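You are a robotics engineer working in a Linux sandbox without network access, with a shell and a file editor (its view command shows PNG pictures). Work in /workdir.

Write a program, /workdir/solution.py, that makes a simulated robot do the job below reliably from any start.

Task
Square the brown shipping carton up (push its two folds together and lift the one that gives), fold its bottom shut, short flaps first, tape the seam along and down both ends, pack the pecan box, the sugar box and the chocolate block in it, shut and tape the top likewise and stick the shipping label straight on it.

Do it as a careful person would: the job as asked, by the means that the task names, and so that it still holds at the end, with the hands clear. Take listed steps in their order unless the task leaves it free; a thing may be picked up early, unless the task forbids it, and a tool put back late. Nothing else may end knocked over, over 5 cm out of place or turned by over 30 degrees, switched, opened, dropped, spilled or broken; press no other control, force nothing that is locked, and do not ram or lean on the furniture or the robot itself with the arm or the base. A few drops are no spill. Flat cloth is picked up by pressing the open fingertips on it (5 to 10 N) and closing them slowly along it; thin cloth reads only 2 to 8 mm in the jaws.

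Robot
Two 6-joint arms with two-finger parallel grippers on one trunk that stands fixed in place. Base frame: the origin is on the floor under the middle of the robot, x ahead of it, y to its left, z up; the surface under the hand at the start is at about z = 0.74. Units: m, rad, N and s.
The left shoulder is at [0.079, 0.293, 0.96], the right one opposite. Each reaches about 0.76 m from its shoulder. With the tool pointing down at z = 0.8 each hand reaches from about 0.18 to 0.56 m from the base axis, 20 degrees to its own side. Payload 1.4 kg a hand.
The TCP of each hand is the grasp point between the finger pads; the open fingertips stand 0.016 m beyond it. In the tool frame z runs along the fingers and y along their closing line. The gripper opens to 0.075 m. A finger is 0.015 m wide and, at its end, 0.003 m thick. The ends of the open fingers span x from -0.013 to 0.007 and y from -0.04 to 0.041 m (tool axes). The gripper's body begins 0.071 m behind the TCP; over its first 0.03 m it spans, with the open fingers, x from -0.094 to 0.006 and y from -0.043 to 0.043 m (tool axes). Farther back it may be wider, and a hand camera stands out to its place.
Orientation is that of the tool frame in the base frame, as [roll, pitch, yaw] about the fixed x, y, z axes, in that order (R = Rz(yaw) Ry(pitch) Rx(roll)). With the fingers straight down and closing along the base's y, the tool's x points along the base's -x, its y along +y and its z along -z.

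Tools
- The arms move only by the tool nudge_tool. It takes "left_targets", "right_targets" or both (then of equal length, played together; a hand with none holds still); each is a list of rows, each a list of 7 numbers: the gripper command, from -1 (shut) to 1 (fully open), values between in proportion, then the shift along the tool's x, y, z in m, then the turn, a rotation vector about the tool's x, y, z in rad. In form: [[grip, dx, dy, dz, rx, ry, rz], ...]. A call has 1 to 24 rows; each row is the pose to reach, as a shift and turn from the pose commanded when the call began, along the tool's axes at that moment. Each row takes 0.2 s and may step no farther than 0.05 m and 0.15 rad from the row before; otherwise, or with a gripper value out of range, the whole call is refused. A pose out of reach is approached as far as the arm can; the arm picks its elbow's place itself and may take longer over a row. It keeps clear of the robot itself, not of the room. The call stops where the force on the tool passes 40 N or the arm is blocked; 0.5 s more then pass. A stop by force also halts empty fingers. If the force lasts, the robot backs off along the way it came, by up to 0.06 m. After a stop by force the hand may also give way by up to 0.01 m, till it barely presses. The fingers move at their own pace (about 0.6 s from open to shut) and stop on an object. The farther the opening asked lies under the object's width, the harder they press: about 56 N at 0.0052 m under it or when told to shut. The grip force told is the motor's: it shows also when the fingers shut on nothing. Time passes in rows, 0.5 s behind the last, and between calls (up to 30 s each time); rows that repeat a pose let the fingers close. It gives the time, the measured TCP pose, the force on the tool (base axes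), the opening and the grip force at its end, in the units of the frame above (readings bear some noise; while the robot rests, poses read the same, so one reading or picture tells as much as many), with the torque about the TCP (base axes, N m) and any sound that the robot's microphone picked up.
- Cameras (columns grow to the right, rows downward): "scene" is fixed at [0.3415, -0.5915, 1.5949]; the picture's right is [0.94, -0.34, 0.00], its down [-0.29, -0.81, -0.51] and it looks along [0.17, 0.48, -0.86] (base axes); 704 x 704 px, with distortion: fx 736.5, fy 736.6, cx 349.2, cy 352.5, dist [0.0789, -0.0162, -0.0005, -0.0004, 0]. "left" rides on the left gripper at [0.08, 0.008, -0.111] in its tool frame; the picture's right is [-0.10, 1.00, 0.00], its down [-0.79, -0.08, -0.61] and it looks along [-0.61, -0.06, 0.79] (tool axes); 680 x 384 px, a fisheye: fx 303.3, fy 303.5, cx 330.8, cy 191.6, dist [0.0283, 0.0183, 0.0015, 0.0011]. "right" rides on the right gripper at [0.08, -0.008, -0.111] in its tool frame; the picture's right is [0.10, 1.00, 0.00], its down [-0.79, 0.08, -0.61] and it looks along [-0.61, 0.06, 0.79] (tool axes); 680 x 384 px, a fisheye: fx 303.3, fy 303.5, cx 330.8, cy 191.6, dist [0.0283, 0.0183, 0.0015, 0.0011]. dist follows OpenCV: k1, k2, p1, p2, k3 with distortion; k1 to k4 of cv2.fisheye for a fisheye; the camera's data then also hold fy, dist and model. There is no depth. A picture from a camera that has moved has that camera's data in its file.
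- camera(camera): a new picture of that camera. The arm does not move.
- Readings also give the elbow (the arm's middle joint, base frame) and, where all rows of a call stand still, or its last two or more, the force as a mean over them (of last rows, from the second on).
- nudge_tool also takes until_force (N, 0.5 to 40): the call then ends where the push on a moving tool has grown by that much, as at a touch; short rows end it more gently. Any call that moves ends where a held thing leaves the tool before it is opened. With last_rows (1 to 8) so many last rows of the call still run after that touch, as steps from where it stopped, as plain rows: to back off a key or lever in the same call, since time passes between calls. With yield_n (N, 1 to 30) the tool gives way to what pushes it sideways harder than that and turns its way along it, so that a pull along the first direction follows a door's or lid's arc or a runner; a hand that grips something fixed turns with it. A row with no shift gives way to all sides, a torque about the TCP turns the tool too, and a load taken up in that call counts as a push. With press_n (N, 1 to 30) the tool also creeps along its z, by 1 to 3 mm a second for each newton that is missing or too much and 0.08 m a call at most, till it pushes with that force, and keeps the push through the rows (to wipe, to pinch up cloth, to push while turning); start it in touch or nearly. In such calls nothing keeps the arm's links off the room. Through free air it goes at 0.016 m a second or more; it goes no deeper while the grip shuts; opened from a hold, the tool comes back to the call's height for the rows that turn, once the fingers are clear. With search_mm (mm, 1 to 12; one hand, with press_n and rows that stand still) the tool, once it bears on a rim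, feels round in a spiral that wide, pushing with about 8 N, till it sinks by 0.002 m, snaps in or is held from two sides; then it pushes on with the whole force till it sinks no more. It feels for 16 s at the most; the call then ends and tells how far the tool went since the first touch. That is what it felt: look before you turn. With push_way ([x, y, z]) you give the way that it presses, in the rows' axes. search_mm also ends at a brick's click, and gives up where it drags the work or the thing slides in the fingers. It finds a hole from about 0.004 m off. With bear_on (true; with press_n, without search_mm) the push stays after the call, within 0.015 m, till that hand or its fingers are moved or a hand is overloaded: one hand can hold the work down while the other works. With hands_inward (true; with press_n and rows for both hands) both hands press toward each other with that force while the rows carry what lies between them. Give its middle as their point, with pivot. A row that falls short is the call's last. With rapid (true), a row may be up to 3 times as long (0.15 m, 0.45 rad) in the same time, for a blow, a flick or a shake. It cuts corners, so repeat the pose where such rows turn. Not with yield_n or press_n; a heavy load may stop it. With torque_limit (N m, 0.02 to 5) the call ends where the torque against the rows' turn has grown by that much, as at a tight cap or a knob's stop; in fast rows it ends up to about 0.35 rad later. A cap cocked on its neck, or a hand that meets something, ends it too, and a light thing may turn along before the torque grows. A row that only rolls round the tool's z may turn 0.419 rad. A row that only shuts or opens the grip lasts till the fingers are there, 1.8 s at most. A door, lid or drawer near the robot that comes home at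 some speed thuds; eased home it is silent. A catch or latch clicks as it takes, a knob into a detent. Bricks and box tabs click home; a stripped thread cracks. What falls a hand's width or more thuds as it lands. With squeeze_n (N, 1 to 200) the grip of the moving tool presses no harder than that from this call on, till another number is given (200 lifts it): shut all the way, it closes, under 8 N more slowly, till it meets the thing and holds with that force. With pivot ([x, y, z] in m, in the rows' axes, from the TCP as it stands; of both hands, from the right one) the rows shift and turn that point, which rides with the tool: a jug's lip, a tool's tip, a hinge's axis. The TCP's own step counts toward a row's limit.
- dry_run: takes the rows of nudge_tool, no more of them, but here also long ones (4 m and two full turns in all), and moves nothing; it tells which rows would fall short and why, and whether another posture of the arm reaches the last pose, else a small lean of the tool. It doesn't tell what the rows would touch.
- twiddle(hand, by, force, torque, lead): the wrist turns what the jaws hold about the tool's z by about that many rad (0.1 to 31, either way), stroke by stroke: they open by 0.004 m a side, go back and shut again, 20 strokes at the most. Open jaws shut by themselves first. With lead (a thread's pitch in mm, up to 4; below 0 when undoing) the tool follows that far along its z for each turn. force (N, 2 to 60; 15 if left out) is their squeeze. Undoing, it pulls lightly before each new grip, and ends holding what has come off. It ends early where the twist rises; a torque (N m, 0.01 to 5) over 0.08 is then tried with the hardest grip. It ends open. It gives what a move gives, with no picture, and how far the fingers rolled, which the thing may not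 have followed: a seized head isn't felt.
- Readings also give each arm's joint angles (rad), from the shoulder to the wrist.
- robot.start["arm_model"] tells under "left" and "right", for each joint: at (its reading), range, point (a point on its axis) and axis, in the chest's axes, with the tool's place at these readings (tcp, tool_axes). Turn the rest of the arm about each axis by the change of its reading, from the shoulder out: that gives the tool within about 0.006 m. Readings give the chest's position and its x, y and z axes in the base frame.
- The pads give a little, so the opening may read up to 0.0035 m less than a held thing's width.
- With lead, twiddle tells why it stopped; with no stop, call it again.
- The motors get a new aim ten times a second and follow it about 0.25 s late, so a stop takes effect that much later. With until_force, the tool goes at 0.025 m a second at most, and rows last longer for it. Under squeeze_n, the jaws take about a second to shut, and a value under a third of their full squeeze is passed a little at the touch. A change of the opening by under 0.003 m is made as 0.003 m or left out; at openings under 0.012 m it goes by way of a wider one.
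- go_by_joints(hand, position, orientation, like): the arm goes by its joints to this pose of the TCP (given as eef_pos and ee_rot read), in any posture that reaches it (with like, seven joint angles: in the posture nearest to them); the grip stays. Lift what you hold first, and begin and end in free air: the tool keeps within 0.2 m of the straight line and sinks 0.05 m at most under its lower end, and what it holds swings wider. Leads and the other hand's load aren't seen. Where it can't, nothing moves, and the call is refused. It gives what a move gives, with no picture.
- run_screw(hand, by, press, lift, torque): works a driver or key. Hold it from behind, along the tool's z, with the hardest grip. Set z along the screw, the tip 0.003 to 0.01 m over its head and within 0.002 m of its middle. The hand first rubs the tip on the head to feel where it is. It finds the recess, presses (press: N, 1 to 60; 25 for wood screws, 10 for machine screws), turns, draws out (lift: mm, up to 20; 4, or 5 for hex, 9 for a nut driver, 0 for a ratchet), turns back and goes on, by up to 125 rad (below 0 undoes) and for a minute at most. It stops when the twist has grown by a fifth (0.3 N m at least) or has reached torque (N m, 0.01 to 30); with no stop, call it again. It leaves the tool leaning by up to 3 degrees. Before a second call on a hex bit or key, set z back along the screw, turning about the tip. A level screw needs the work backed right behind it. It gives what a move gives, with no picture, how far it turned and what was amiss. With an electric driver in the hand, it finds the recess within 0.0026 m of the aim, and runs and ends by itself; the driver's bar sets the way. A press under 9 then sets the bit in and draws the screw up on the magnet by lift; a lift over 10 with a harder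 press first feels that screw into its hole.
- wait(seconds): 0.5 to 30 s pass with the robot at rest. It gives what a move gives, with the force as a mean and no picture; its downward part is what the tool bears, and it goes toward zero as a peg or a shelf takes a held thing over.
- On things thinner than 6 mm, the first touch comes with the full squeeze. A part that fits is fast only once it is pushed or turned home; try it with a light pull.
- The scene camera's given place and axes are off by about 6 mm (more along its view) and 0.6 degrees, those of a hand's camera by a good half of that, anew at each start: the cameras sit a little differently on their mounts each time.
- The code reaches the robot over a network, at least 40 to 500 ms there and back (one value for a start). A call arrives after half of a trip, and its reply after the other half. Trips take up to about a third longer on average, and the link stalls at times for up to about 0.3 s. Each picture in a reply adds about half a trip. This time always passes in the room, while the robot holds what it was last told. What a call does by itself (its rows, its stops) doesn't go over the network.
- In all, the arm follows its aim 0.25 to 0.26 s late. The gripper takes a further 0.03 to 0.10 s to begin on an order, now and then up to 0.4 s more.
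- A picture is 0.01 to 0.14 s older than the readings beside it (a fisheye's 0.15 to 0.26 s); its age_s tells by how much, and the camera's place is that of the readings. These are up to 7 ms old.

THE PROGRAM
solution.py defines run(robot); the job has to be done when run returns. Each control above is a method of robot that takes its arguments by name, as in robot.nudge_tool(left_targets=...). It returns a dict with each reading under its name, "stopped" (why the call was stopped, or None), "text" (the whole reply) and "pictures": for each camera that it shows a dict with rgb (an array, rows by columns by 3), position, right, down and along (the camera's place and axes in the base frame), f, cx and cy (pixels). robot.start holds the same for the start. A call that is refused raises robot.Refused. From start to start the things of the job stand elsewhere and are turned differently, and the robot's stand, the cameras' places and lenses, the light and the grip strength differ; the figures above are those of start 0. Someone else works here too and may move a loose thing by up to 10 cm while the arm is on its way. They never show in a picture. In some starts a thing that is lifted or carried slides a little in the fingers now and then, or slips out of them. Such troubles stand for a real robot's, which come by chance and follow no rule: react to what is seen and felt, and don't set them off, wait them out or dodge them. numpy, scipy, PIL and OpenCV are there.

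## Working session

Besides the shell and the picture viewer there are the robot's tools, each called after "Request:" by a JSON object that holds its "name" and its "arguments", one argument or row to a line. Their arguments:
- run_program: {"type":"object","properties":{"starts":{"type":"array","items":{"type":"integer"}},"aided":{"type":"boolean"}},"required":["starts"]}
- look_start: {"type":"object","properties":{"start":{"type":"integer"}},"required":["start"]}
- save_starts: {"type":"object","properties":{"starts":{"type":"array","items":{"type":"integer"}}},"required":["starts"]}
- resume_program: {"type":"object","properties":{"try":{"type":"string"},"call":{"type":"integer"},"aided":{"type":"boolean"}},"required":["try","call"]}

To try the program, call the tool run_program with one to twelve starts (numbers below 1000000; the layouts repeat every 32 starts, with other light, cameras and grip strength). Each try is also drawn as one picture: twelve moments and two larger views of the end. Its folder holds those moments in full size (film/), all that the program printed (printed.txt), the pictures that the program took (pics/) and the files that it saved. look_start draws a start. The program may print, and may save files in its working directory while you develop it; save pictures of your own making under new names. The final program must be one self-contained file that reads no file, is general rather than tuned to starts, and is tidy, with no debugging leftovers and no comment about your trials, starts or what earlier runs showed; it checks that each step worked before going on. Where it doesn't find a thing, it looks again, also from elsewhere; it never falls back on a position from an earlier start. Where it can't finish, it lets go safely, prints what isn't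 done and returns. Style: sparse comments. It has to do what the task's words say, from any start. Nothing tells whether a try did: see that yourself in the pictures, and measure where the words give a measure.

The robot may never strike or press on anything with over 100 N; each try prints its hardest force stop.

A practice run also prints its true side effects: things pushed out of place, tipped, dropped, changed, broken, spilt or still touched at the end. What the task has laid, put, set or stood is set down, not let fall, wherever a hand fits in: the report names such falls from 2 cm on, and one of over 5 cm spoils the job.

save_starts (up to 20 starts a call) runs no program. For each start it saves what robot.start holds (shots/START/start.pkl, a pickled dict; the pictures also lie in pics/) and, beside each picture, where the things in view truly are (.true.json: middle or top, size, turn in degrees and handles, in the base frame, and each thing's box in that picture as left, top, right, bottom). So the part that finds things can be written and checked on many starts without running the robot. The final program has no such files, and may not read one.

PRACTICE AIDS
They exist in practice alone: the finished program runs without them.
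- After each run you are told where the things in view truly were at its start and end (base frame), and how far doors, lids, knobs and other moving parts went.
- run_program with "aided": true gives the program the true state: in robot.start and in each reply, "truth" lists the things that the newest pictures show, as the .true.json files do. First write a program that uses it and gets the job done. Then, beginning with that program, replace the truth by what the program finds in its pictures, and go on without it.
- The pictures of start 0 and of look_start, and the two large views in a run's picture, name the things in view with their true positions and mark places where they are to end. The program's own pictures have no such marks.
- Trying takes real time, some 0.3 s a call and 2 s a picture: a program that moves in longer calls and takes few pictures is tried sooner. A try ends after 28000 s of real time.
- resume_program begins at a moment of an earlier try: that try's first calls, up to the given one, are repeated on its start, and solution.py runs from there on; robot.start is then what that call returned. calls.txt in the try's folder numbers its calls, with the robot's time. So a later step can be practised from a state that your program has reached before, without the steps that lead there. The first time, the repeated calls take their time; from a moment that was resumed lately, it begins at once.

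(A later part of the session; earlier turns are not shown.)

```bash
cd /workdir; cat src/f_fold.py
```

```text
# ---------------------------------------------------------------- folding

FLAT_PLACE, TUCK_PLACE, SEAM_PLACE, ROLL_PLACE = vec(0.42, 0.02, 0), vec(0.41, -0.04, 10), vec(0.45, 0, 68), vec(0.47, 0, 76)
RING = np.array([vec(0.14 * cos(a), 0.14 * sin(a), z) for a in range(0, 360, 10) for z in (TABLE + 0.01, FEEDER_TOP)])
PAD, ASTRIDE, PRISING, SLIDING = vec(0.007, 0, 0.016), 0.045, 0.016, 47
ALONG_FOLDS = 0, -0.035, 0.035
SQUEEZE = (17, 15), (22, 18), (30, 18), (38, 16), (45, 14), (48, 13), (55, 13), (65, 11.5), (75, 10), (85, 9), (95, 8.5)


def between(a, b, n):
    return np.linspace(a, b, n)


def near(place, reach, step, turns=(0,)):
    """Places round this one."""
    ticks = np.arange(-reach, reach + 1e-6, step)
    return [place + shift for shift in itertools.product(ticks, ticks, turns)]


def shifted(place, left, ahead=0.0):
    return place + Rz(place[2]) @ vec(ahead, left, 0)


def fingertip(h, place, point, tilt, force=(0, 0, 0), pitch=20, at=TIP):
    """A fingertip at a point given about the flat carton's middle."""
    G = Rz(place[2])
    return touch(h, vec(*place[:2], TABLE) + G @ point, G @ Rx(-SIDE[h] * tilt) @ Ry(-pitch) @ DOWN, G @ force, at)


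def pressing(h, start, place, down, ahead=np.zeros(3), up=0.0):
    """A fingertip on this hand's half of the flat carton, at a spot that was well clear of the trunk at the start."""
    out = np.clip(0.32 - start[0] + SIDE[h] * 0.11 * sin(start[2]), 0.01, 0.08)
    return fingertip(h, place, vec(out, SIDE[h] * 0.11, 0.011 + up), 10, Rz(-place[2]) @ ahead - down * Z)


def folds(angle):
    """The left fold and the right one, once the walls have opened by this angle."""
    left = vec(0, 0.19, CARD)
    return left, left + vec(0, -LENGTH - WIDTH * cos(angle), WIDTH * sin(angle))


def slid(place, angle, share=1.0):
    """The carton slides to the right as it opens, so that it needs no more room than it did flat."""
    return shifted(place, -share * WIDTH * (1 - cos(np.clip(angle, SLIDING, 90)) / cos(SLIDING)))


def prop(place, angle, force, up):
    """The edge of the left fingertips in the crease of their fold. At first they stand on the table as a stop."""
    A, C = folds(angle)
    push = force * unit(C - A)
    height, load = (-0.003, vec(0, min(0, 4 + push[1]), -8 * (up == 0))) if angle < SLIDING else (0.004, push * (0, 1, 0.7))
    return fingertip('left', place, A + (height + up) * Z, np.interp(angle, [55, 105], [25, 57]), load, 14, PAD - 0.003 * Y)


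def prise(h, place, angle, force=0.0, down=0.0, off=0.0, up=0.0):
    """One right fingertip in the crease of its fold; it gets its height from the other, which rests on the table."""
    A, C = folds(angle)
    return prop(place, angle, force, up) if h == 'left' else fingertip(
        h, place, C + vec(0, -off, up - 0.002), 25, force * unit(A - C) - down * Z, 12, PAD + (0.003 + PRISING / 2) * Y)


def squeeze(h, place, angle, force=0.0, off=0.0, up=0.0):
    """Once the walls have parted, the shut right fingers lie against their fold."""
    A, C = folds(angle)
    return prop(place, angle, force, up) if h == 'left' else fingertip(
        h, place, C + vec(0, -0.004 * ramp(angle, 20, 90) - off, up - 0.012), np.interp(angle, [20, 90], [7, -15]), force * unit(A - C))


def overbend(place, angle, force, up=0.0):
    slant = np.interp(angle, [105, 135], [22, 5])
    return fingertip('right', place, folds(angle)[1] + vec(0, -0.006, up - 0.006), -20, force * vec(0, sin(slant), -cos(slant)))


def pinch(k, name, angle, along, lean, roll):
    """The jaws across a flap; lean turns the fingers in the flap's plane."""
    hinge, d, n = k.flap(name, angle)
    side = k.v if name in SIDE else k.u
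    z = side * sin(lean) - d * cos(lean)
    return hinge + 0.057 * d + along * side, frame(z, cross(roll * n, z))


def poke(k, h, angle, force=0.0, off=0.0):
    """Shut fingers on this hand's short flap."""
    hinge, d, n = k.flap(h, angle)
    R = k.R @ Ry(-15) @ Rx(-SIDE[h] * np.interp(angle, [30, 100], [35, 22])) @ DOWN
    return touch(h, hinge + 0.055 * d + (0.004 + off) * n - 0.02 * k.v, R, -force * n)


def tuck(k, h, angle, force=0.0, off=0.0):
    """Likewise, but turned to reach down into the carton."""
    hinge, d, n = k.flap(h, angle)
    s, Q, lean = SIDE[h], k.R @ Ry(-8), np.interp(angle, [50, 135], [38, 25])
    z = Q @ vec(0, -s * sin(lean), -cos(lean))
    return touch(h, hinge + 0.043 * d + (0.002 + off) * n + 0.01 * k.v, frame(z, cross(s * Q @ X, z)), -force * n, PAD)


def shove(k, h, angle, r, force=0.0, off=0.0, side=0.0, u=0.065, tilt=None):
    """Shut fingers on this hand's long flap, r from its hinge, with the seam running toward the robot."""
    s = SIDE[h]
    hinge, d, n = k.flap('far' if h == 'left' else 'near', angle)
    R = k.R @ Rz(-90) @ Rx(-s * (tilt or np.interp(angle, [30, 90], [45, 30]))) @ Ry(-20) @ DOWN
    return touch(h, hinge + r * d + (0.004 + off) * n + u * k.u, R, -force * n - s * side * k.v)


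def astride(k, force=0.0, off=0.0, up=0.0):
    """The left fingers on both sides of their long flap: one backs it, the other holds the near short flap down."""
    point = k.at(WIDTH / 2 + CARD + off, 0.075 + 1.6 * max(0, up - 0.015), up - 0.008)
    return touch('left', point, k.R @ Rz(-90) @ Rx(-5) @ Ry(-53) @ DOWN, -force * k.v - 2 * (up == 0) * Z, TIP + ASTRIDE / 2 * Y)


def span(k, v, u, force, z=0.002):
    """The left hand's fingertips on the shut flaps; its jaws open across the seam."""
    return touch('left', k.at(v, u, z), k.R @ Rz(-90) @ Ry(-35) @ DOWN, -force * Z, PAD)


def clasp(h, place, angle, clear=0.0, force=0.0, off=0.0):
    """Level fingers on a long wall: the left tip is a pivot, and the open right jaws roll the carton about it."""
    k = carton(place, Rx(angle), SHUT, OPEN)
    slant, lean = (14, 31) if h == 'left' else (angle + 48, np.interp(angle, [0, 30, 90], [11, 7, 4]))
    n, T = SIDE[h] * k.v, Rz(place[2] - 90) @ Ry(slant)
    z = T[:, 0] * sin(lean) - n * cos(lean)
    point = k.c + clear * Z + (WIDTH / 2 + CARD + 0.002 + off) * n + 0.035 * k.u + 0.01 * k.R[:, 2]
    return touch(h, point, frame(z, cross(-T[:, 2], z)), 0.5 * (clear > 0) * Z - force * n)


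class Folder(Looker):
    """Handles the carton."""

    def both(self, pose, *steps, **options):
        """Moves both hands through pose(hand, *step)."""
        self.move({h: [pose(h, *step) for step in steps] for h in SIDE}, **options)

    def gap(self, P, place, *but):
        """How far points about a place stay from the things on the table."""
        return distance(self.boxes('table', *but), P @ Rz(place[2]).T + vec(*place[:2], 0)).min()

    def carton_spot(self, place):
        """The place nearest to this one with room for the carton to turn."""
        return choose(near(place, 0.06, 0.01), lambda p: norm((p - place) * (1.5, 1, 0)) / 8,
                      lambda p: [self.gap(RING, p, 'carton', 'flat carton')], 0.015)

    def room_at_folds(self, place):
        for pose, *steps in ((prise, (2, 0, 0, 0.03, 0.001)), (prise, (2, 0, 0, 0.03, 0.05), (10, 26)), (squeeze, (12, 0, 0.01), (60, 12), (95, 9))):
            for h in SIDE:
                yield self.ease(h, [pose(h, slid(place, step[0]), *step) for step in steps], ('table', 'flat carton', 'carton'), 0)

    def flat_spot(self, now):
        """Where to square the carton: near the usual place, with room for it and for both hands."""
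        P = lattice(KINDS['flat carton'].solid, 0.02)

        def cost(option):
            place, along = option
            return 0.04 * norm((place - FLAT_PLACE) * (1.5, 1, 0.004)) + 0.05 * abs(along) - 0.001 * (place is now)

        def worth(option):
            place, along = option
            yield place[0] - 0.388
            yield 0.007 + self.gap(P, place, 'flat carton')
            yield from self.room_at_folds(shifted(place, 0.014, along))
            yield from (0.012 + self.gap(P, p, 'flat carton') for p in between(place, now, 5)[1:4])
            yield from (self.ease(h, [pressing(h, now, place, 8, -3 * X)], ('table', 'flat carton'), 0) for h in SIDE)

        return choose(itertools.product([now, *near(FLAT_PLACE, 0.14, 0.02, (0, -10, 10, -20, 20))], ALONG_FOLDS), cost, worth, 0.012)[0]

    def drag_flat(self):
        """Slides the flat carton under two fingertips to where it can be squared."""
        place = self.find('flat carton', SIDE)
        goal = self.flat_spot(place)
        for _ in range(4):
            self.say('flat', place, '->', goal, choose.most)  # DEV
            if norm((goal - place) * (1, 1, 0.002)) < 0.015:
                break
            for h in SIDE:
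                self.travel(h, pressing(h, place, place, 0, up=0.05), 0)
            if self.still_there('flat carton', 'scene', *SIDE):
                way = {h: pressing(h, place, goal, 0)[0] - pressing(h, place, place, 0)[0] for h in SIDE}
                self.both(pressing, (place, place, 0), (place, place, 8))
                self.move({h: [pressing(h, place, p, 8, 3.5 * unit(way[h])) for p in between(place, goal, 5)] for h in SIDE}, step=0.012)
                self.move({h: [self.pose(h), back(self.pose(h), 0.05)] for h in SIDE})
            place = self.find('flat carton', SIDE)
        return place

    def push_folds(self, pose, *steps, step=0.012):
        """Takes both hands through (place, angle, force) steps; gives how much farther apart they are than the folds would be."""
        self.both(pose, *steps, step=step, at_once=True)
        spare = norm(self.tip('left') - self.tip('right')) - norm(np.subtract(*folds(steps[-1][1])))
        self.peek('push %s spare %d lag %s' % (steps[-1][1:], spare * 1e3, [round(norm(self.sent[h][0] - self.read(h)[0]) * 1e3) for h in SIDE]))  # DEV
        if spare < -0.04 and steps[-1][1] < SLIDING:
            raise Trouble('a fingertip has slid off its fold')
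        return spare

    def part_walls(self, place):
        """Pushes the flat carton's folds together and lifts the right one."""
        self.approach(*((h, prise(h, place, 2, 0, 0, 0.03, 0.05), opening) for h, opening in (('left', 0), ('right', PRISING))))
        self.both(prise, (place, 2, 0, 0, 0.03, 0.018))
        self.both(prise, (place, 2, 0, 5, 0.03), step=0.005)
        self.both(prise, (place, 2, 0, 3, 0.03), (place, 2, 2, 3), (place, 2, 8, 3), step=0.003)
        shut = self.push_folds(prise, (place, 7, 14), (place, 7, 17))
        spare = self.push_folds(prise, *((place, *step) for step in ((8, 22), (9, 27), (12, 27), (22, 22), (33, 18))), step=0.009)
        self.both(prise, (place, 20, 12), (place, 12, 5), (place, 12, 0, 0, 0.02))
        if spare > shut + 0.008:
            raise Trouble('the folds do not give')
        self.jaws('right', 0)

    def bend_over(self, place):
        """Holds the walls well past upright, so that they spring back to square."""
        tip = (self.tip('right') - vec(*place[:2], TABLE)) @ Rz(place[2])
        angle = 180 - deg(np.arcsin(np.clip((tip[2] + 0.008) / WIDTH, 0.8, 0.96)))
        place = shifted(place, tip[1] + 0.006 - folds(angle)[1][1])
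        self.go('right', overbend(place, angle, 8))
        self.withdraw('left', 0.1, aside=0.055 * Rz(place[2]) @ Y)
        self.go('right', *(overbend(place, a, 10) for a in between(angle, 139, 4)[1:]))
        self.wait(15)
        self.peek('over %d' % angle)  # DEV
        self.go('right', *(overbend(place, *step) for step in ((110, 5), (90, 0, 0.005), (75, 0, 0.04))))

    def square(self):
        angle = 90 + self.carton.skew if self.carton else 0
        flat, angle = angle < 8.5, max(angle, 12)
        if flat:
            if self.carton:
                self.note('flat carton', self.carton.place)
                del self.world['carton']
            self.carton = None
            place = self.drag_flat()
            del self.world['flat carton']
            self.expect(carton(place, LYING, OPEN, OPEN)._replace(skew=-88.0).put(place))
        place, share = shifted(self.carton.place, 0.014 + WIDTH / 2 * (cos(90 + self.carton.skew) - 1)), np.interp(angle, [15, 35], [1, 0])
        outcomes = [self.carton._replace(skew=float(a - 90)).put(shifted(slid(place, a + 30, share), WIDTH / 2 * (1 - cos(a)))) for a in (90, 65, 40, 10)]
        place = shifted(place, 0, choose(ALONG_FOLDS, lambda a: 0.05 * abs(a), lambda a: self.room_at_folds(shifted(place, 0, a)), 0.012))
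        self.say('at folds', place, choose.most)  # DEV
        with self.handling(*outcomes, skew=12):
            if flat:
                self.part_walls(place)
            else:
                self.approach(*((h, squeeze(h, place, angle, 0, 0.03, 0.06), 0) for h in SIDE))
                self.both(squeeze, (place, angle, 0, 0.03, 0.018), (place, angle, 0, 0.03), step=0.008)
            self.both(squeeze, (place, angle, 0, 0.012), (place, angle, 3), step=0.008)
            self.peek('seated')  # DEV
            for low, high in ((0, SLIDING), (SLIDING, 80), (80, 100)):
                steps = [(slid(place, a, share), a, min(force, 3 + 2.5 * (a - angle))) for a, force in SQUEEZE if max(low, angle) < a < high]
                if steps and self.push_folds(squeeze, *steps, step=0.009) > 0.035:
                    raise Trouble('the folds do not give')
            self.bend_over(place)
        if not -5 < self.carton.skew < 8:
            raise Trouble('the carton is not square')

    def lug(self, h, poses):
        """Pinches a flap at the first pose, and takes the carton through the others."""
        self.approach((h, back(poses[0], 0.055), 0.05))
        self.go(h, poses[0])
        self.jaws(h, 0, squeeze_n=200)
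        if not 0.001 < self.width(h) < 0.008:
            raise Trouble('no flap came between the fingers')
        self.go(h, *poses[1:])
        self.peek('lugged')  # DEV
        self.withdraw(h, 0.06, 0.05)

    def best_grasp(self, options):
        """Of (handicap, hand, poses) the hand and the poses that suit the arm best."""
        def whole(poses):
            return [back(poses[0], 0.055), *poses, back(poses[-1], 0.035)]

        return choose(options, lambda o: 0.01 * (o[0] - min(0.35, margin(o[1], whole(o[2])))),
                      lambda o: [self.ease(o[1], whole(o[2]), ('carton', 'table'), 0.03)], 0.005)[1:]

    def swivel(self, place):
        """Drags the standing carton by a long flap to a place, unless it is there."""
        for _ in range(4):
            k = self.carton
            if norm((k.place - place) * (1, 1, 0.003)) < 0.025:
                return
            way = [k.put(p) for p in between(k.place, place, 5)]
            with self.handling(way[-1], k):
                self.lug(*self.best_grasp(
                    (0.005 * abs(flex) + abs(along) + 0.001 * abs(lean), h, [pinch(s, name, flex, along, lean, roll) for s in way])
                    for h, name, along, lean, flex, roll in itertools.product(
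                        SIDE, ('near', 'far'), (-0.05, 0, 0.05), (-40, -20, 0, 20, 40), (0, -12), (1, -1))))

    def stand_up(self):
        """Lifts the lying carton by its uppermost bottom flap, and sets it down on its top flaps."""
        k = self.carton._replace(skew=0.0)
        goal = self.carton_spot(TUCK_PLACE)

        def way(s, lean, swing, dip, flex):
            places = [k.place + (goal - k.place) * vec(t, t, 0) + ramp(t, 0.3, 1) * (s * swing - k.place[2]) * Z for t in between(0, 1, 8)]
            steps = [(k.put(p, Ry(84 * t - 84), 0.018), -7) for p, t in zip(places, between(0, 1, 8))]
            steps += [(k.put(places[-1], STANDING, -0.002), 0), (k.put(goal, STANDING), flex)]
            first = pinch(k, 'far', 0, 0, -s * lean, s)[0], pinch(k, 'far', -dip, 0, -s * lean, s)[1]
            return [first, *(pinch(c, 'far', angle, 0, -s * lean, s) for c, angle in steps)]

        options = [(0.002 * abs(lean - 35) + 0.002 * abs(s * swing - goal[2]) + 0.004 * (dip + flex), h, way(s, lean, swing, dip, flex))
                   for (h, s), lean, swing, dip, flex in itertools.product(SIDE.items(), (30, 40, 50), (10, 20, 30), (15, 25), (0, 8))]
        with self.handling(k.put(goal, STANDING), k, skew=6):
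            self.lug(*self.best_grasp(options))
        if self.carton.R[2, 2] < 0.5:
            raise Trouble('the carton still lies on its side')

    def poke_flaps(self):
        k = self.carton
        with self.handling(k._replace(upper=(50, 50, 0, 0), skew=0.0), k, flaps=(15, 15, 3, 3)):
            self.approach(*((h, poke(k, h, 0, off=0.03), 0) for h in SIDE))
            self.both(partial(poke, k), (5, 1), (10, 2), (20, 3), (35, 4), (65, 4), (95, 4), step=0.012)
            self.wait(3)
            self.peek('poked')  # DEV
            self.both(partial(poke, k), (70,), (45, 0, 0.01), (20, 0, 0.04))

    def tuck_flaps(self):
        k, angles = self.carton, dict.fromkeys(SIDE, 138)
        with self.handling(k._replace(upper=TUCKED), k, flaps=(10, 10, 3, 3)):
            self.approach(*((h, tuck(k, h, 45, off=0.035), 0) for h in SIDE))
            self.both(partial(tuck, k), (50,), (90, 4), (115, 5), (138, 6), step=0.012)
            for _ in range(3):
                for h in SIDE:
                    hinge, d, n = k.flap(h, 150)
                    tip = self.tip(h, PAD) - hinge
                    angles[h] = min(165, angles[h] + 0.8 * deg(np.arctan2(tip @ n - 0.002, tip @ d)))
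                self.move({h: [tuck(k, h, angles[h], 6)] for h in SIDE}, step=0.008)
            self.wait(15)
            self.peek('tucked %d %d' % tuple(angles.values()))  # DEV
            self.both(partial(tuck, k), (110,), (80,), (50, 0, 0.03))

    def fold_short(self):
        """Folds both short flaps in, so far that they stay level once they have sprung back."""
        self.swivel(self.carton_spot(TUCK_PLACE))
        if min(self.carton.upper[:2]) < 35:
            self.poke_flaps()
        if min(self.carton.upper[:2]) > 20:
            self.tuck_flaps()
        if min(self.carton.upper[:2]) < 65:
            raise Trouble('a short flap has not stayed down')

    def shove_flap(self, h, counter):
        """Pushes a long flap a little ahead of where it has got to, and harder while it does not follow."""
        k, s, angle, extra = self.carton, SIDE[h], 0, 0
        self.move({h: [shove(k, h, 0, 0.052)], OTHER[h]: [counter(0)]}, step=0.01)
        for _ in range(12):
            tip = (self.tip(h) - k.at(s * (WIDTH + CARD) / 2, 0, 0)) @ k.R
            if angle == 90 and -s * tip[0] > 0.04 and tip[2] < 0.015:
                return
            reached = min(angle + 5, deg(np.arctan2(-s * tip[0], tip[2])))
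            extra = min(5, extra + 2.5) if reached < angle - 14 else extra * (reached < 55)
            self.say('shoved', angle, reached, norm(tip[[0, 2]]), extra, quiet=True)  # DEV
            if extra: self.peek('stiff')  # DEV
            angle = 90 if reached > 62 else reached + 20
            lever = np.interp(angle, [35, 70], [0.055, 0.06])
            force = min(0.024 * angle, 0.5) / lever + 4 * (angle == 90) + extra
            self.move({h: [shove(k, h, angle, lever, force)], OTHER[h]: [counter(force * cos(angle))]}, step=0.01)
        raise Trouble('a long flap does not go down')

    def fold_long(self):
        """Folds the long flaps down one by one, each against the other hand, and lets them spring half open."""
        k = self.carton
        with self.handling(*(k._replace(upper=upper) for upper in (AJAR, (90, 90, 55, 0), TUCKED)), flaps=(1, 1, 10, 10)):
            self.approach(('left', astride(k, off=0.02, up=0.05), ASTRIDE))
            self.go('left', astride(k, off=0.02, up=0.025), astride(k, off=0.01))
            self.travel('right', shove(k, 'right', 0, 0.052, off=0.03), 0)
            self.shove_flap('right', partial(astride, k))
            self.go('left', astride(k, off=0.02), astride(k, off=0.02, up=0.05))
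            self.expect(k._replace(upper=(90, 90, 90, 0)))
            self.travel('left', shove(k, 'left', 0, 0.052, off=0.03), 0)
            self.shove_flap('left', lambda force: shove(k, 'right', 90, 0.06, 10 + 0.8 * force, side=0.7 * force))
            self.wait(12)
            self.both(partial(shove, k), (70, 0.06), (45, 0.06, 0, 0.015))
        if min(self.carton.upper[2:]) < 40:
            raise Trouble('a long flap is not folded')

    def roll_on_end(self):
        """Lifts the carton between both hands, and rolls it forward by a quarter turn."""
        k, force = self.carton, 7
        goal = self.carton_spot(ROLL_PLACE)
        with self.handling(carton(goal - vec(0.02, 0, 0), ON_END, OPEN, SHUT), k.put(goal)):
            self.approach(*((h, clasp(h, k.place, 0, off=0.03), opening) for h, opening in (('left', 0), ('right', 0.068))))
            self.both(clasp, (k.place, 0), (k.place, 0, 0, force), (goal, 0, 0.008, force), step=0.01, turn=0.06)
            self.both(clasp, *((goal, angle, 0.012, force) for angle in between(7.5, 90, 12)), step=0.012, turn=0.07)
            self.peek('rolled')  # DEV
            self.both(clasp, (goal, 90, -0.004, force), (goal, 90, -0.002), (goal, 90, 0, 0, 0.03), step=0.008)

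    def roll_upright(self):
        """Lifts the carton by its uppermost top flap, so that it swings upright."""
        k = self.carton
        goal = self.carton_spot(TUCK_PLACE)

        def way(lean):
            steps = [(k.put(k.place + (goal - k.place) * vec(t, t, ramp(t, 0.3, 1)), Rx(90 * t - 90), 0.015), 18 * t) for t in between(0, 1, 7)]
            steps += [(k.put(goal, STANDING), 8), (k.put(goal, STANDING, -0.001), 0)]
            return [pinch(k, 'right', 0, 0, lean, -1),
                    *(loaded('right', *pinch(s, 'right', a, 0, lean, -1), (s.c, 1.2 * Z)) for s, a in steps)]

        with self.handling(k.put(goal, STANDING), k):
            self.lug(*self.best_grasp([(0.004 * abs(lean - 22), 'right', way(lean)) for lean in (12, 22, 32)]))

    def turn_over(self):
        if self.carton.lower == OPEN:
            self.roll_on_end()
        if self.carton.lower == SHUT and self.carton.R[2, 2] < 0.5:
            self.roll_upright()
        if self.carton.lower == OPEN or self.carton.R[2, 2] < 0.5:
            raise Trouble('the carton is not upright')
```

```bash
cd /workdir; cat src/g_tape.py
```

```text
# ---------------------------------------------------------------- taping

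END, RIM = LENGTH / 2 + CARD + 0.012, 0.0135
POISED, WALL, TOP, ACROSS = (-END - 0.025, 0.02, 85), (1, 0, 1), (1, 1, 0), (1, 0, 0)
GUN_FACE = {'red': disc(ROLL + 0.0245 * Z, 0.037, 0.002, 12), 'warm': disc(ROLL, 0.054, 0.048, 12)}


def gun_grip(flipped, lean, along):
    """The tool's pose on the handle, in the gun's frame."""
    return vec(along, -0.017, 0.001), frame(vec(sin(lean), 0, -cos(lean)), X if flipped else -X)


TURNING_GRIP, TAPING_GRIP = gun_grip(False, 20, -0.072), gun_grip(True, 10, -0.056)


def holding(grip, g, G, force=np.zeros(3), weight=GUN_WEIGHT):
    """The command that holds the gun at (g, G) while its roller pushes with this force."""
    return loaded('right', g + G @ grip[0], G @ grip[1], (g + G @ ROLLER, force), (g + G @ GUN_MIDDLE, weight * Z))


def over_table(grip, place, up=0.0, weight=0.0):
    return holding(grip, vec(*place[:2], GUN_HEIGHT + up), Rz(place[2]), weight=weight)


def about_roll(a, b, t):
    """A place of the gun between two others, on a way that keeps its roll on a line."""
    ra, rb, yaw = vec(*a[:2], 0) + Rz(a[2]) @ ROLL, vec(*b[:2], 0) + Rz(b[2]) @ ROLL, a[2] + wrap(b[2] - a[2]) * t
    return ra + (rb - ra) * t - Rz(yaw) @ ROLL + yaw * Z


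def steady(k, force, off=0.0):
    """The left fingers on their flap, beside the tape's way."""
    return shove(k, 'left', 90, 0.025, force, off, u=0.02, tilt=40)


def gun_axes(k, tilt):
    return frame(-k.v, -k.u * cos(tilt) - Z * sin(tilt))


def carried(grip, B):
    return np.column_stack([(B[:, :3] - grip[0]) @ grip[1], B[:, 3]])


GUN_BALLS = np.vstack([balls([-0.145, -0.017, 0], [-0.03, -0.017, 0], 7, 0.02), balls([0.08, -0.02, 0], ROLLER, 3, 0.028),
                       [[*(ROLL + Rz(a) @ X * 0.03), 0.029] for a in range(0, 360, 45)]])


class Stroke:
    """Steers the gun's roller in the carton's frame, and learns on the way how the arm falls short."""

    def __init__(self, body, k, grip):
        self.body, self.k, self.grip, self.shift, self.spin = body, k, grip, np.zeros(3), np.zeros(3)

    def pose(self, u, z, tilt, along=0.0, up=0.0):
        G = rotv(self.spin) @ gun_axes(self.k, tilt)
        return holding(self.grip, self.k.at(*(vec(0, u, z) + self.shift)) - G @ ROLLER, G, along * self.k.u + up * Z)

    def to(self, u, z, tilt, along=0.0, up=0.0, free=(1, 1, 1)):
        """Goes there, pushing along the seam and upward; free tells in which directions nothing bears on the roller."""
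        self.body.go('right', self.pose(u, z, tilt, along, up), step=0.012, turn=0.06)
        p, R = self.body.pose('right')
        G = R @ self.grip[1].T
        at = self.k.R.T @ (p + G @ (ROLLER - self.grip[0]) - self.k.at(0, 0, 0))
        self.shift = np.clip(self.shift + 0.5 * (vec(0, u, z) - at) * free, -0.015, 0.015)
        self.spin = np.clip(self.spin + 0.5 * logr(gun_axes(self.k, tilt) @ G.T), -0.05, 0.05)
        self.body.log_stroke(self, (u, z, tilt, along, up), at, p - G @ self.grip[0], G)  # DEV
        return at


class Taper(Folder):
    """Works the tape gun."""

    def gun_rest(self, now):
        """Where the gun can be laid down and taken up in the taping grip."""
        P, work = lattice(KINDS['tape gun'].solid, 0.02), [box([0.44, -0.01, TABLE], [0.32, 0.32, 0.2])]
        roll = vec(*self.home[:2], 0) + Rz(self.home[2]) @ ROLL

        def cost(place):
            intrusion = min(0, distance(work, P @ Rz(place[2]).T + vec(*place[:2], 0)).min())
            return 0.03 * norm((place + Rz(place[2]) @ ROLL - roll)[:2]) + 0.0001 * abs(place[2] - 75) - 0.1 * intrusion

        def worth(place):
            yield from (self.gap(P, about_roll(now, place, t), 'tape gun') + 0.012 for t in (1, 0.75, 0.5, 0.25))
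            yield from (self.can_grip(grip, place) for grip in (TAPING_GRIP, TURNING_GRIP))

        return choose([p - Rz(p[2]) @ ROLL for p in near(roll, 0.12, 0.03, (60, 75, 90))], cost, worth, 0.022)

    def close_in(self, h, name, grasp, opening, width, squeeze_n):
        """Looks once more from just over a thing, and grips it at grasp(place); False if it was not there."""
        self.travel(h, back(grasp(self.places[name]), 0.06), opening)
        if not self.still_there(name, h):
            return False
        pose = grasp(self.places[name])
        self.settle(h, back(pose, 0.05))
        self.go(h, (pose[0] + self.aim(h)[0] - back(pose, 0.05)[0], pose[1]))
        self.jaws(h, 0, squeeze_n=squeeze_n)
        self.peek('gripped %s %.4f' % (name, self.width(h)), h)  # DEV
        if abs(self.width(h) + 0.001 - width) < 0.005:
            return True
        self.withdraw(h, 0.06, opening)
        return False

    def drag(self, h, name, top, force, turns, room):
        """Slides a thing under a fingertip, in one of the directions, to where room(place) is good."""
        place, P = self.places[name], lattice(KINDS[name].solid, 0.02)

        def worth(shift):
            yield from (self.gap(P, place + t * shift, name) + 0.012 - 0.008 * t for t in (1, 0.6, 0.3))
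            yield room(place + shift)

        shift = choose([Rz(place[2] + turn) @ X * far for turn in turns for far in (0.03, 0.05, 0.07, 0.1)], lambda shift: 0.02 * norm(shift), worth, 0.012)
        start = vec(*place[:2], TABLE) + Rz(place[2]) @ top

        def way(R):
            return [touch(h, start + 0.04 * Z, R), touch(h, start, R, -force * Z), touch(h, start + shift, R, force * (0.43 * unit(shift) - Z)),
                    touch(h, start + shift, R), touch(h, start + shift + 0.04 * Z, R)]

        poses = max((way(Rz(yaw) @ Ry(-pitch) @ DOWN) for yaw in range(-120, 121, 30) for pitch in (0, 15, 30, 45)),
                    key=lambda poses: self.ease(h, poses, (name, 'table'), 0))
        self.say('drag', name, shift, choose.most, self.ease(h, poses, (name, 'table'), 0))  # DEV
        self.travel(h, poses[0], 0)
        if self.still_there(name, h):
            self.go(h, *poses[1:], step=0.01, at_once=True)
            self.note(name, place + shift)

    def grip_gun(self, grip):
        return self.close_in('right', 'tape gun', partial(over_table, grip), 0.056, 0.022, 200)

    def can_grip(self, grip, place):
        return self.ease('right', [over_table(grip, place, up) for up in (0, 0.06)], ('table', 'tape gun'), 0.05)

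    def let_gun_go(self, grip, place):
        self.go('right', over_table(grip, place, 0.004, GUN_WEIGHT), over_table(grip, place, -0.002), step=0.01)
        self.load['right'] = EMPTY
        self.note('tape gun', place)
        self.withdraw('right', 0.07, 0.056)

    def shift_gun(self, goal):
        """Takes the gun to another place on the table, just clear of it."""
        now = self.places['tape gun']
        grip = max((TURNING_GRIP, TAPING_GRIP), key=lambda grip: self.can_grip(grip, now))
        if self.can_grip(grip, now) < -0.003:
            self.drag('right', 'tape gun', ROLL + 0.055 * Z, 13, range(0, 360, 30),
                      lambda place: max(self.can_grip(grip, place) for grip in (TURNING_GRIP, TAPING_GRIP)))
        elif self.grip_gun(grip):
            way = [about_roll(self.places['tape gun'], goal, t) for t in between(0, 1, 9)]
            way = way[:1] + list(itertools.takewhile(lambda p: margin('right', [over_table(grip, p, 0.01)]) > 0.05, way[1:]))
            self.go('right', *(over_table(grip, p, 0.008, GUN_WEIGHT) for p in way))
            self.let_gun_go(grip, way[-1])

    def take_gun(self, pose):
        """Picks the gun up, brings it to pose(grip), and gives the grip in which it is found to sit."""
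        for attempt in range(8):
            place, grip = self.find('tape gun', ['right']), TAPING_GRIP
            try:
                if self.can_grip(grip, place) < 0.007 + 0.001 * attempt * (attempt % 2):
                    self.shift_gun(self.gun_rest(place))
                elif self.grip_gun(grip):
                    self.rest = self.places['tape gun']
                    del self.world['tape gun']
                    self.load['right'] = carried(grip, GUN_BALLS)
                    self.go('right', over_table(grip, self.rest, 0.06, GUN_WEIGHT))
                    self.travel('right', pose(grip))
                    grip = self.gun_in_hand(grip)
                    if norm(logr(grip[1] @ TAPING_GRIP[1].T)) < rad(12):
                        return grip
                    self.lay_gun(grip)
            except Trouble as trouble:
                print(trouble)
                self.failed('gun', trouble)  # DEV
                self.lay_gun(grip)
        raise Trouble('the tape gun cannot be picked up')

    def gun_in_hand(self, grip):
        p, R = self.pose('right')

        def slid(v):
            return grip[0] + v[:3], Ry(v[3]) @ grip[1]

        def shape(v):
            G = R @ slid(v)[1].T
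            return {colour: placed(boxes, p - G @ slid(v)[0], G) for colour, boxes in GUN_FACE.items()}

        values, share, _ = fit([self.shoot('right')], shape, np.zeros(4), vec(0.008, 0.002, 0.003, 4), reach=(60, 40, 20, 10, 5, 3), step=0.004)
        self.say('in hand', values, share, _)  # DEV
        return slid(values) if share > 0.5 else grip

    def sight_roller(self, k, grip):
        """The carton as it stands to the roller, by the camera of the hand that holds the flaps."""
        (p, R), view = self.pose('right'), self.shoot('left')
        roller = p + R @ grip[1].T @ (ROLLER - grip[0])

        def moved(v):
            return k._replace(c=k.c + v[:3], R=k.R @ rotv(v[3:]))

        values, share, _ = fit([view], lambda v: {'warm': moved(v).plates()}, np.zeros(6), np.repeat([0.008, 0.03], 3), reach=(30, 20, 12, 6, 3), step=0.008)
        aside, found, _ = fit([view], lambda v: {'orange': [box(roller + v[0] * k.v, [0.048, 0.024, 0.024], k.R)]}, [0], [0.015], reach=(30, 15, 6, 3), step=0.005)
        off = moved(values).R.T @ (roller + aside[0] * k.v - moved(values).c) - k.R.T @ (roller - k.c)
        self.say('sighted', off, aside, share, found)  # DEV
        return k._replace(c=k.c - k.R @ np.clip(off * (0.8, 0, 0.6), -0.02, 0.02)) if share > 0.55 and found > 0.35 else k

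    def lay_gun(self, grip):
        """Lays the gun back, if the hand still has it."""
        with suppress(Slipped):
            if len(self.load['right']):
                self.travel('right', over_table(grip, self.rest, 0.06, GUN_WEIGHT))
                return self.let_gun_go(grip, self.rest)
        self.withdraw('right', 0.04, 0.06)

    def start_strip(self, stroke):
        """Presses the tape onto the far end and rolls it up to the edge; it rips off the roll once it has taken."""
        for force in (6, 9, 12):
            for off in (0.02, 0.015):
                stroke.to(-END - off, -0.046, 85)
            self.heard = ''
            for z, along, up in ((-0.046, 2, 0.3), (-0.046, force, 0.3), (-0.03, force, 0.7)):
                stroke.to(-END, z, 85, along, up, WALL)
                if along > 2 and up < 0.5: self.peek_gun(stroke.k)  # DEV
            if 'rip' in self.heard:
                for z, along in ((-0.012, force), (-0.005, 1)):
                    stroke.to(-END, z, 85, along, 0.7, WALL)
                return force
            stroke.to(-END - 0.02, -0.03, 85)
        stroke.to(*POISED)
        raise Trouble('the tape does not take')

    def run_strip(self, stroke, force):
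        """Rolls the tape along the seam, while the left hand makes way and holds its flap, and down the near end."""
        k = stroke.k
        stroke.to(-END, RIM + 0.009, 85, 0.3, 0.7, ACROSS)
        if stroke.to(-0.103, RIM + 0.006, 85, 0.7, 0.5)[1] < -0.11:
            stroke.to(-0.1, RIM + 0.012, 85, 0.7, 0.5)
        for u, down in ((-0.103, 2), (-0.103, force), (-0.09, force)):
            stroke.to(u, RIM, 85, 0.6, -down, TOP)
        self.go('left', span(k, 0, 0.04, 0, 0.015))
        self.go('left', span(k, 0.05, 0.06, 0, 0.03), opening=0)
        self.go('left', steady(k, 0, 0.02), steady(k, 15))
        felt = [stroke.to(u, RIM, np.interp(u, [-0.095, 0.1], [80, 42]), 0.7, -force, TOP)[2] for u in between(-0.07, 0.1, 6)]
        self.peek_gun(k)  # DEV
        stroke.to(0.11, RIM, 40, 0.7, -1, TOP)
        stroke.k = k._replace(c=k.c + np.clip(felt[-1] - RIM, -0.012, 0.008) * Z)
        stroke.to(END + 0.01, RIM, 40, 0.7, -0.3, ACROSS)
        stroke.to(END + 0.008, -0.011, 40, 0.5, -0.7)
        for z, along in ((-0.011, 2), (-0.012, 6), (-0.03, 6), (-0.048, 6)):
            stroke.to(END, z, 40, -along, -0.6, WALL)
        self.peek_gun(k)  # DEV

    def cut_strip(self, stroke):
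        self.heard = ''
        for tilt in range(45, 76, 5):
            stroke.to(END - 0.004, -0.048, tilt, -4, -0.5, WALL)
            if 'snap' in self.heard:
                break
        for u, z in ((END + 0.02, -0.048), (END + 0.04, -0.04), (END + 0.04, 0.05)):
            stroke.to(u, z, tilt)

    def tape(self):
        """Runs a strip up the far end, along the seam and down the near end, and cuts it."""
        k = self.carton
        grip = self.take_gun(lambda grip: Stroke(self, k, grip).pose(*POISED))
        try:
            self.approach(('left', span(k, 0, 0.03, 0, 0.065), 0.075))
            self.go('left', span(k, 0, 0.03, 0, 0.03), span(k, 0, 0.03, 15), step=0.008)
            self.peek('spanned')  # DEV
            stroke = Stroke(self, k, grip)
            stroke.to(*POISED)
            stroke.k = self.sight_roller(k._replace(upper=SHUT), grip)
            self.run_strip(stroke, self.start_strip(stroke))
            self.cut_strip(stroke)
            self.expect(k._replace(upper=SHUT))
        finally:
            self.lay_gun(grip)
        self.go('left', steady(k, 0, 0.05))

    def taped(self):
        """Whether the last pictures show tape all along the seam and down the near end."""
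        k, seen = self.carton, []
        spots = [(u, CARD / 2) for u in between(-0.1, 0.1, 9)] + [(LENGTH / 2 + CARD, z) for z in (-0.012, -0.025)]
        P = np.array([k.at(v, u, z) for v in (-0.06, 0.06, -0.005, 0.005) for u, z in spots])
        for view in self.views:
            uv = view.project(P)
            shown = view.inside(uv) & ~view.hidden(P) & (struck(view.p, P, [box(k.c, [WIDTH, LENGTH, HEIGHT - CARD], k.R)]) > 1)
            card, seam = np.where(shown, view.sample('tint', uv), np.nan).reshape(2, -1)
            if np.isfinite(card).any():
                seen.append(seam - np.nanmedian(card))
        tint = np.fmax.reduce(seen, initial=np.nan)
        self.say('taped', (np.nan_to_num(tint, nan=9.99) * 100).round().astype(int))  # DEV
        return (tint < 0.03).sum() < 2 and (tint > 0.03).sum() > 3

    def seam_spot(self):
        """Where the carton is to stand for taping."""
        def worth(place):
            k = self.carton.put(place)
            stroke = Stroke(self, k, TAPING_GRIP)
            poses = [stroke.pose(*step) for step in (POISED, (-END - 0.02, -0.046, 85), (END, -0.05, 40), (END + 0.04, -0.04, 55))]
            far_side = lattice([box([0, -0.2, k.at(0, 0, 0.055)[2]], [0.06, 0.12, 0.11])], 0.03)
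            yield self.gap(np.vstack([RING, far_side]), place, 'carton')
            yield self.ease('right', poses, ('carton', 'table', 'tape gun'), 0.022) + 0.005
            yield self.ease('left', [astride(k), span(k, 0, 0.03, 15), steady(k, 15)], ('carton', 'table'), ASTRIDE) + 0.005

        return choose(near(SEAM_PLACE, 0.06, 0.01, (0, -8, 8, -16, 16)), lambda p: norm((p - SEAM_PLACE) * (1.5, 1, 0.002)) / 8, worth, 0.015)

    def seal(self):
        if min(self.carton.upper[2:]) < 40:
            self.swivel(self.seam_spot())
            self.checkpoint('swivelled')  # DEV
            self.fold_long()
        self.checkpoint('held')  # DEV
        k = self.carton._replace(upper=AJAR)
        with self.handling(k._replace(upper=SHUT), k, flaps=(1, 1, 10, 10)):
            self.tape()
        taped = self.taped()
        self.expect(self.carton._replace(upper=SHUT if taped else AJAR))
        if 'tape gun' not in self.world:
            with suppress(Trouble):
                self.bring_gun(self.rest, 0.05, 40)
        if not taped:
            raise Trouble('the tape does not cover the seam')

    def bring_gun(self, goal, off=0.02, turned=12):
        for _ in range(7):
            place = self.find('tape gun', ['right'])
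            if norm(place[:2] - goal[:2]) < off and abs(wrap(place[2] - goal[2])) < turned:
                return
            try:
                self.shift_gun(goal)
            except Trouble as trouble:
                print(trouble)
                self.failed('gun', trouble)  # DEV
                self.withdraw('right', 0.06, 0.06)
        raise Trouble('the tape gun is not back in its place')
```

```bash
cd /workdir; cat src/h_pack.py src/i_label.py src/x_job.py
```

```text
# ---------------------------------------------------------------- packing

class Stowage(NamedTuple):
    """Which hand packs a thing, where in the carton, and how it holds and leans it."""
    hand: str
    v: float
    u: float
    along: float
    tilt: float
    lean: float


STOWAGE = {'pecan box': Stowage('left', 0.05, 0.012, -0.03, 12, 14),
           'sugar box': Stowage('right', -0.025, 0.052, 0.018, 20, 0),
           'chocolate block': Stowage('left', -0.025, -0.054, 0.02, 20, 0)}


def goods_grip(name):
    """The tool's pose in the frame of the thing, whose x points to the camera's side."""
    s = STOWAGE[name]
    return vec(s.along, 0, GOODS[name][2] / 2 - 0.004), frame(vec(-sin(s.tilt), 0, -cos(s.tilt)), X)


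def goods_grasp(name, place, up=0.0):
    (p, R), G = goods_grip(name), Rz(place[2])
    return vec(*place[:2], TABLE + GOODS[name][2] / 2 + up) + G @ p, G @ R


def stow(k, name, up, weight=0.0):
    """The command that holds a thing this high over its place in the carton."""
    s, size, (p, R) = STOWAGE[name], GOODS[name], goods_grip(name)
    extra = ramp(up, 0.08, 0.19) * (22 - s.tilt)
    lean = s.lean or 8 * ramp(up, 0.12, 0.2)
    G = k.R @ Ry(-lean) @ Rz(90 * SIDE[s.hand]) @ Ry(extra)
    c = k.at(s.v * (1 - 0.5 * ramp(up, *((0.02, 0.1) if s.lean else (0.055, 0.11)))), s.u - SIDE[s.hand] * 0.001 * extra, 0)
    c[2] = TABLE + 2 * CARD + size[2] / 2 + size[1] / 2 * sin(lean) + up
    return loaded(s.hand, c + G @ p, G @ R, (c, weight * Z))


class Packer(Taper):
    """Puts the goods into the carton."""

    def grasp_for(self, name, place):
        """How much room the better of the two grips on a thing has, and the thing's place for that grip."""
        h, size = STOWAGE[name].hand, GOODS[name]
        rim = lattice(stood([box([0, 0, FEEDER_TOP], size * (1, 1, 0))], place), 0.02)
        overhead = distance(self.world['label'], rim).min() - 0.008
        return max(((min(overhead, self.ease(h, [back(goods_grasp(name, p), d) for d in (0, 0.03, 0.06)] + [goods_grasp(name, p, 0.07)],
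                                             (name, 'table'), size[1] + 0.016) - 0.005), p)
                    for p in (place, place + 180 * Z)), key=lambda option: option[0])

    def in_carton(self, place, rim=0.0):
        k = self.carton
        return (np.abs((vec(*place[:2], 0) - k.c) @ k.R)[:2] < vec(WIDTH, LENGTH) / 2 + rim).all()

    def pick(self, name, attempt):
        """Takes a thing up from the table, or else draws it to where it can be taken; tells whether it is held."""
        h, size = STOWAGE[name].hand, GOODS[name]
        room, self.places[name] = self.grasp_for(name, self.places[name])
        self.say('fetch', name, room, self.places[name])  # DEV
        if room < -0.002 * attempt:
            self.drag(h, name, size[2] * Z, 7, (-35, -15, 0, 15, 35, 145, 165, 180, 195, 215),
                      lambda place: min(place[0] - min(0.36, self.nearest), self.grasp_for(name, place)[0]))
        elif self.close_in(h, name, partial(goods_grasp, name), size[1] + 0.018, size[1], 40):
            del self.world[name]
            self.load[h] = carried(goods_grip(name), balls(X * (0.02 - size[0] / 2), X * (size[0] / 2 - 0.02), 4, 0.034))
            self.go(h, goods_grasp(name, self.places[name], 0.07))
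        return len(self.load[h]) > 0

    def lower(self, name):
        """Sets a held thing down in the carton: on the floor, or else on what is in its way."""
        h, k = STOWAGE[name].hand, self.carton
        self.go(h, *(stow(k, name, up, 2) for up in between(0.19, 0.065, 6)), step=0.02)
        short = 0.7 * np.clip(stow(k, name, 0.065)[0] - self.pose(h)[0], -0.008, 0.008) * (1, 1, 0)
        for aside in (0, -0.007, -0.012):
            high, low, down = ((p + short + aside * k.v, R) for p, R in (stow(k, name, 0.06, 2), stow(k, name, 0.025, 2), stow(k, name, -0.006)))
            self.go(h, high, low, step=0.012)
            self.say('low', short, self.pose(h)[0] - stow(k, name, 0.025)[0])  # DEV
            if self.pose(h)[0][2] < stow(k, name, 0.034)[0][2]:
                self.go(h, down, step=0.008)
                break
        self.peek('down', h)  # DEV
        self.go(h, self.pose(h))
        self.jaws(h, GOODS[name][1] + 0.008)
        self.load[h] = EMPTY

    def rise(self, name):
        """Takes the hand out of the carton."""
        h, k = STOWAGE[name].hand, self.carton
        p, R = self.pose(h)
        ups = [up for up in (0.1, 0.15, 0.19) if stow(k, name, up)[0][2] > p[2] + 0.03]
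        self.go(h, (p + 0.03 * k.R @ Ry(-STOWAGE[name].lean) @ Z, R), *(stow(k, name, up) for up in ups), step=0.02)
        self.peek('out', h)  # DEV

    def put_back(self, name):
        h, place = STOWAGE[name].hand, self.places[name]
        self.travel(h, goods_grasp(name, place, 0.07))
        self.go(h, goods_grasp(name, place, -0.002))
        self.load[h] = EMPTY
        self.note(name, place)
        self.withdraw(h, 0.06, GOODS[name][1] + 0.018)

    def pack(self, name):
        h, lost = STOWAGE[name].hand, None
        for attempt in range(9):
            self.swivel(self.carton_spot(TUCK_PLACE))
            try:
                if self.in_carton(self.find(name, [h])):
                    break
            except Trouble:
                if lost is None or not self.in_carton(lost, 0.04):
                    raise
                break
            try:
                if self.pick(name, attempt):
                    self.approach((h, stow(self.carton, name, 0.21, 2)))
                    self.lower(name)
                    self.rise(name)
                    break
            except Trouble as trouble:
                print(trouble)
                self.failed('pack', trouble)  # DEV
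                lost = self.pose(h)[0]
                if self.in_carton(lost):
                    self.rise(name)
                with suppress(Slipped):
                    if len(self.load[h]):
                        self.put_back(name)
                self.jaws(h, 0.06)
                self.see_carton(self.carton)
        else:
            raise Trouble(f'the {name} cannot be picked up')
        self.world.pop(name, None)
        self.see_carton(self.carton)

# ---------------------------------------------------------------- labelling

BITE, LABEL_V = 0.014, -0.037


def nip(point, yaw, pitch, swing, roll):
    """The jaws one over the other with their tips at the point, and the label running from there along yaw."""
    R = Rz(yaw) @ Ry(pitch) @ Rz(swing) @ frame(X, roll * Y)
    return point - R @ TIP, R


def at_feeder(place, grip, out=0.0, up=0.0):
    return nip(vec(*place[:2], FEEDER_TOP + up) + Rz(place[2]) @ X * (BITE - LABEL[0] / 2 - out), place[2], *grip)


def over_top(k, grip, up, out=0.0, shift=np.zeros(3)):
    """The left hand at the label's place on the carton, shifted by (v, u, yaw)."""
    along = k.R @ Rz(shift[2]) @ -Y
    return nip(k.at(LABEL_V + shift[0], shift[1], CARD / 2 + up) - along * (LABEL[0] / 2 - BITE + out), heading(along), *grip)


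def dab(k, v, u, force=0.0, up=0.0):
    """The right fingertips on the label, coming from the carton's right."""
    return touch('right', k.at(LABEL_V + v, u, CARD / 2 + up), k.R @ Ry(-22) @ DOWN, -force * Z)


class Labeller(Packer):
    """Sticks the label on."""
    label_grip, label_laid = None, False

    def take_label(self):
        """Pinches the label's free end and lifts it off the feeder; gives the grip."""
        k = self.carton
        for _ in range(4):
            self.find('label', ['left'])
            self.travel('left', self.vantage('left', vec(*self.places['label'][:2], FEEDER_TOP), 0.25, SIDES[1]))
            if not self.still_there('label', 'left'):
                continue
            place = self.places['label']
            feeder, self.world['label'] = self.world['label'], self.world['label'][:1]

            def worth(grip):
                poses = [at_feeder(place, grip, *step) for step in ((0.04, 0.006), (0, 0), (0.05, 0.11))]
                poses += [over_top(k, grip, up, out, turn * Z) for up, out, turn in ((0.1, -0.02, 0), (0.005, 0, -8), (0.005, 0, 8), (0.05, 0.08, 0))]
                yield self.ease('left', poses, ('carton',), 0.02)

            grip = choose(itertools.product((30, 38), (0, -15, 15, -30), (-1, 1)), lambda g: 0.0003 * (g[0] - 30 + abs(g[1])), worth, 0.01)
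            self.say('nip', grip, choose.most)  # DEV
            self.world['label'] = feeder
            self.travel('left', at_feeder(place, grip, 0.04, 0.006), 0.032)
            if self.still_there('label', 'left', 'scene'):
                self.world['label'] = feeder[:1]
                self.settle('left', at_feeder(place, grip, 0, -0.001))
                self.jaws('left', 0, squeeze_n=200)
                self.go('left', *(at_feeder(place, grip, *step) for step in ((0.005, 0.01), (0.015, 0.03), (0.04, 0.05), (0.05, 0.11))), step=0.012)
                return grip
        raise Trouble('the label cannot be picked up')

    def see_label(self):
        """How far the label on the carton lies off its place, as (v, u, yaw); None if it isn't seen there."""
        k, views = self.carton, [self.shoot(name) for name in ('right', 'scene')]

        def whole(v):
            return k._replace(c=k.c + v[:3], R=k.R @ Rz(v[3]))

        values, _, _ = fit(views, lambda v: {'warm': whole(v).plates()}, np.zeros(4), vec(0.006, 0.006, 0.004, 3), reach=(14, 8, 5, 3), step=0.008)
        s = whole(values)

        def shape(v):
            return {'plain': placed([box(-0.009 * X, LABEL - 0.018 * X)], s.at(LABEL_V + v[0], v[1], CARD), s.R @ Rz(v[2] - 90))}

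        fits = [fit(views, shape, v * X, vec(0.015, 0.015, 8), reach=(24, 14, 8, 4, 3), step=0.006) for v in (0, -0.03, 0.03)]
        off, share, length = max(fits, key=lambda found: found[1] * found[2])
        self.log_label(off, share, length, values)  # DEV
        return off if share > 0.5 and share * length > 0.1 else None

    def press_label(self, off, spots):
        k, spots = self.carton, off[:2] + spots
        self.travel('right', dab(k, *spots[0], up=0.04), 0)
        self.go('right', *(dab(k, *spot, *step) for spot in spots for step in ((0, 0.012), (0, 0.003), (3, 0), (6, 0), (0, 0.012))),
                dab(k, *spots[-1], up=0.04), step=0.01)

    def lay_label(self, grip):
        """Lays the label on the carton, turns it straight while it still slides, tacks it down and lets go of it."""
        k, shift = self.carton, np.zeros(3)
        self.load['left'] = balls([0, 0, 0.02], [0, 0, 0.1], 4, 0.045)
        self.travel('left', over_top(k, grip, 0.1, -0.02))
        self.load['left'] = EMPTY
        self.travel('right', self.vantage('right', k.at(LABEL_V, -0.01, 0), 0.26, (95, 55)), 0.075)
        try:
            self.go('left', *(over_top(k, grip, *step) for step in ((0.06, -0.02), (0.03, -0.006), (0.006, 0))), step=0.008)
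            for _ in range(5):
                off = self.see_label()
                if off is None:
                    return
                if norm(off / (0.005, 0.012, 1.5)) < 1:
                    break
                shift = np.clip(shift - 0.8 * off, -vec(0.03, 0.03, 15), vec(0.03, 0.03, 15))
                self.go('left', over_top(k, grip, 0.018, 0, shift), over_top(k, grip, 0.006, 0, shift), step=0.005)
            self.checkpoint('laid')  # DEV
            self.press_label(off, [(0, u) for u in (-0.045, -0.022, 0)])
        finally:
            self.label_grip, self.label_laid = None, True
            self.go('left', over_top(k, grip, 0.009, 0, shift), opening=0.012)
            self.go('left', over_top(k, grip, 0.009, 0.03, shift), over_top(k, grip, 0.05, 0.08, shift), step=0.008)

    def check_label(self):
        self.travel('left', self.vantage('left', self.carton.c, 0.45, SIDES[0]))
        self.travel('right', self.vantage('right', self.carton.at(LABEL_V, 0, 0), 0.3, (95, 55)), 0.075)
        off = self.see_label()
        if off is None:
            self.label_laid = False
            raise Trouble('the label has not come onto the carton')
        return off

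    def label(self):
        if not self.label_laid:
            self.label_grip = self.label_grip or self.take_label()
            self.lay_label(self.label_grip)
        self.press_label(self.check_label(), [(v, u) for u in (0, -0.022, -0.045, 0.022, 0.045) for v in (0, -0.026, 0.026)])
        if abs(self.check_label()[2]) > 5:
            print('The label does not lie straight.')


# ---------------------------------------------------------------- the job

class Job(Labeller):

    def survey(self):
        self.calibrate()
        self.home = self.places['tape gun']
        self.nearest = min(self.places[name][0] for name in GOODS)

    def steps(self):
        return [('find the things', self.survey),
                ('square the carton up', self.square),
                ('stand it bottom up', self.stand_up),
                ("fold the bottom's short flaps", self.fold_short),
                ('shut and tape the bottom', self.seal),
                ('turn the carton over', self.turn_over),
                *((f'pack the {name}', partial(self.pack, name)) for name in GOODS),
                ("fold the top's short flaps", self.fold_short),
                ('shut and tape the top', self.seal),
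                ('stick the label on', self.label),
                ('put the tape gun back', lambda: self.bring_gun(self.home))]

    def work(self):
        steps = self.steps()
        for i, (name, step) in enumerate(steps):
            if self.skip(i): continue  # DEV
            for _ in range(4):
                try:
                    step()
                    break
                except Trouble as trouble:
                    print(f'{name}: {trouble}')
                    self.failed(name, trouble)  # DEV
                    self.let_go()
            else:
                print('Not done:', '; '.join(name for name, _ in steps[i:]))
                return


def run(robot):
    return develop(robot)  # DEV
    Job(robot).work()
```

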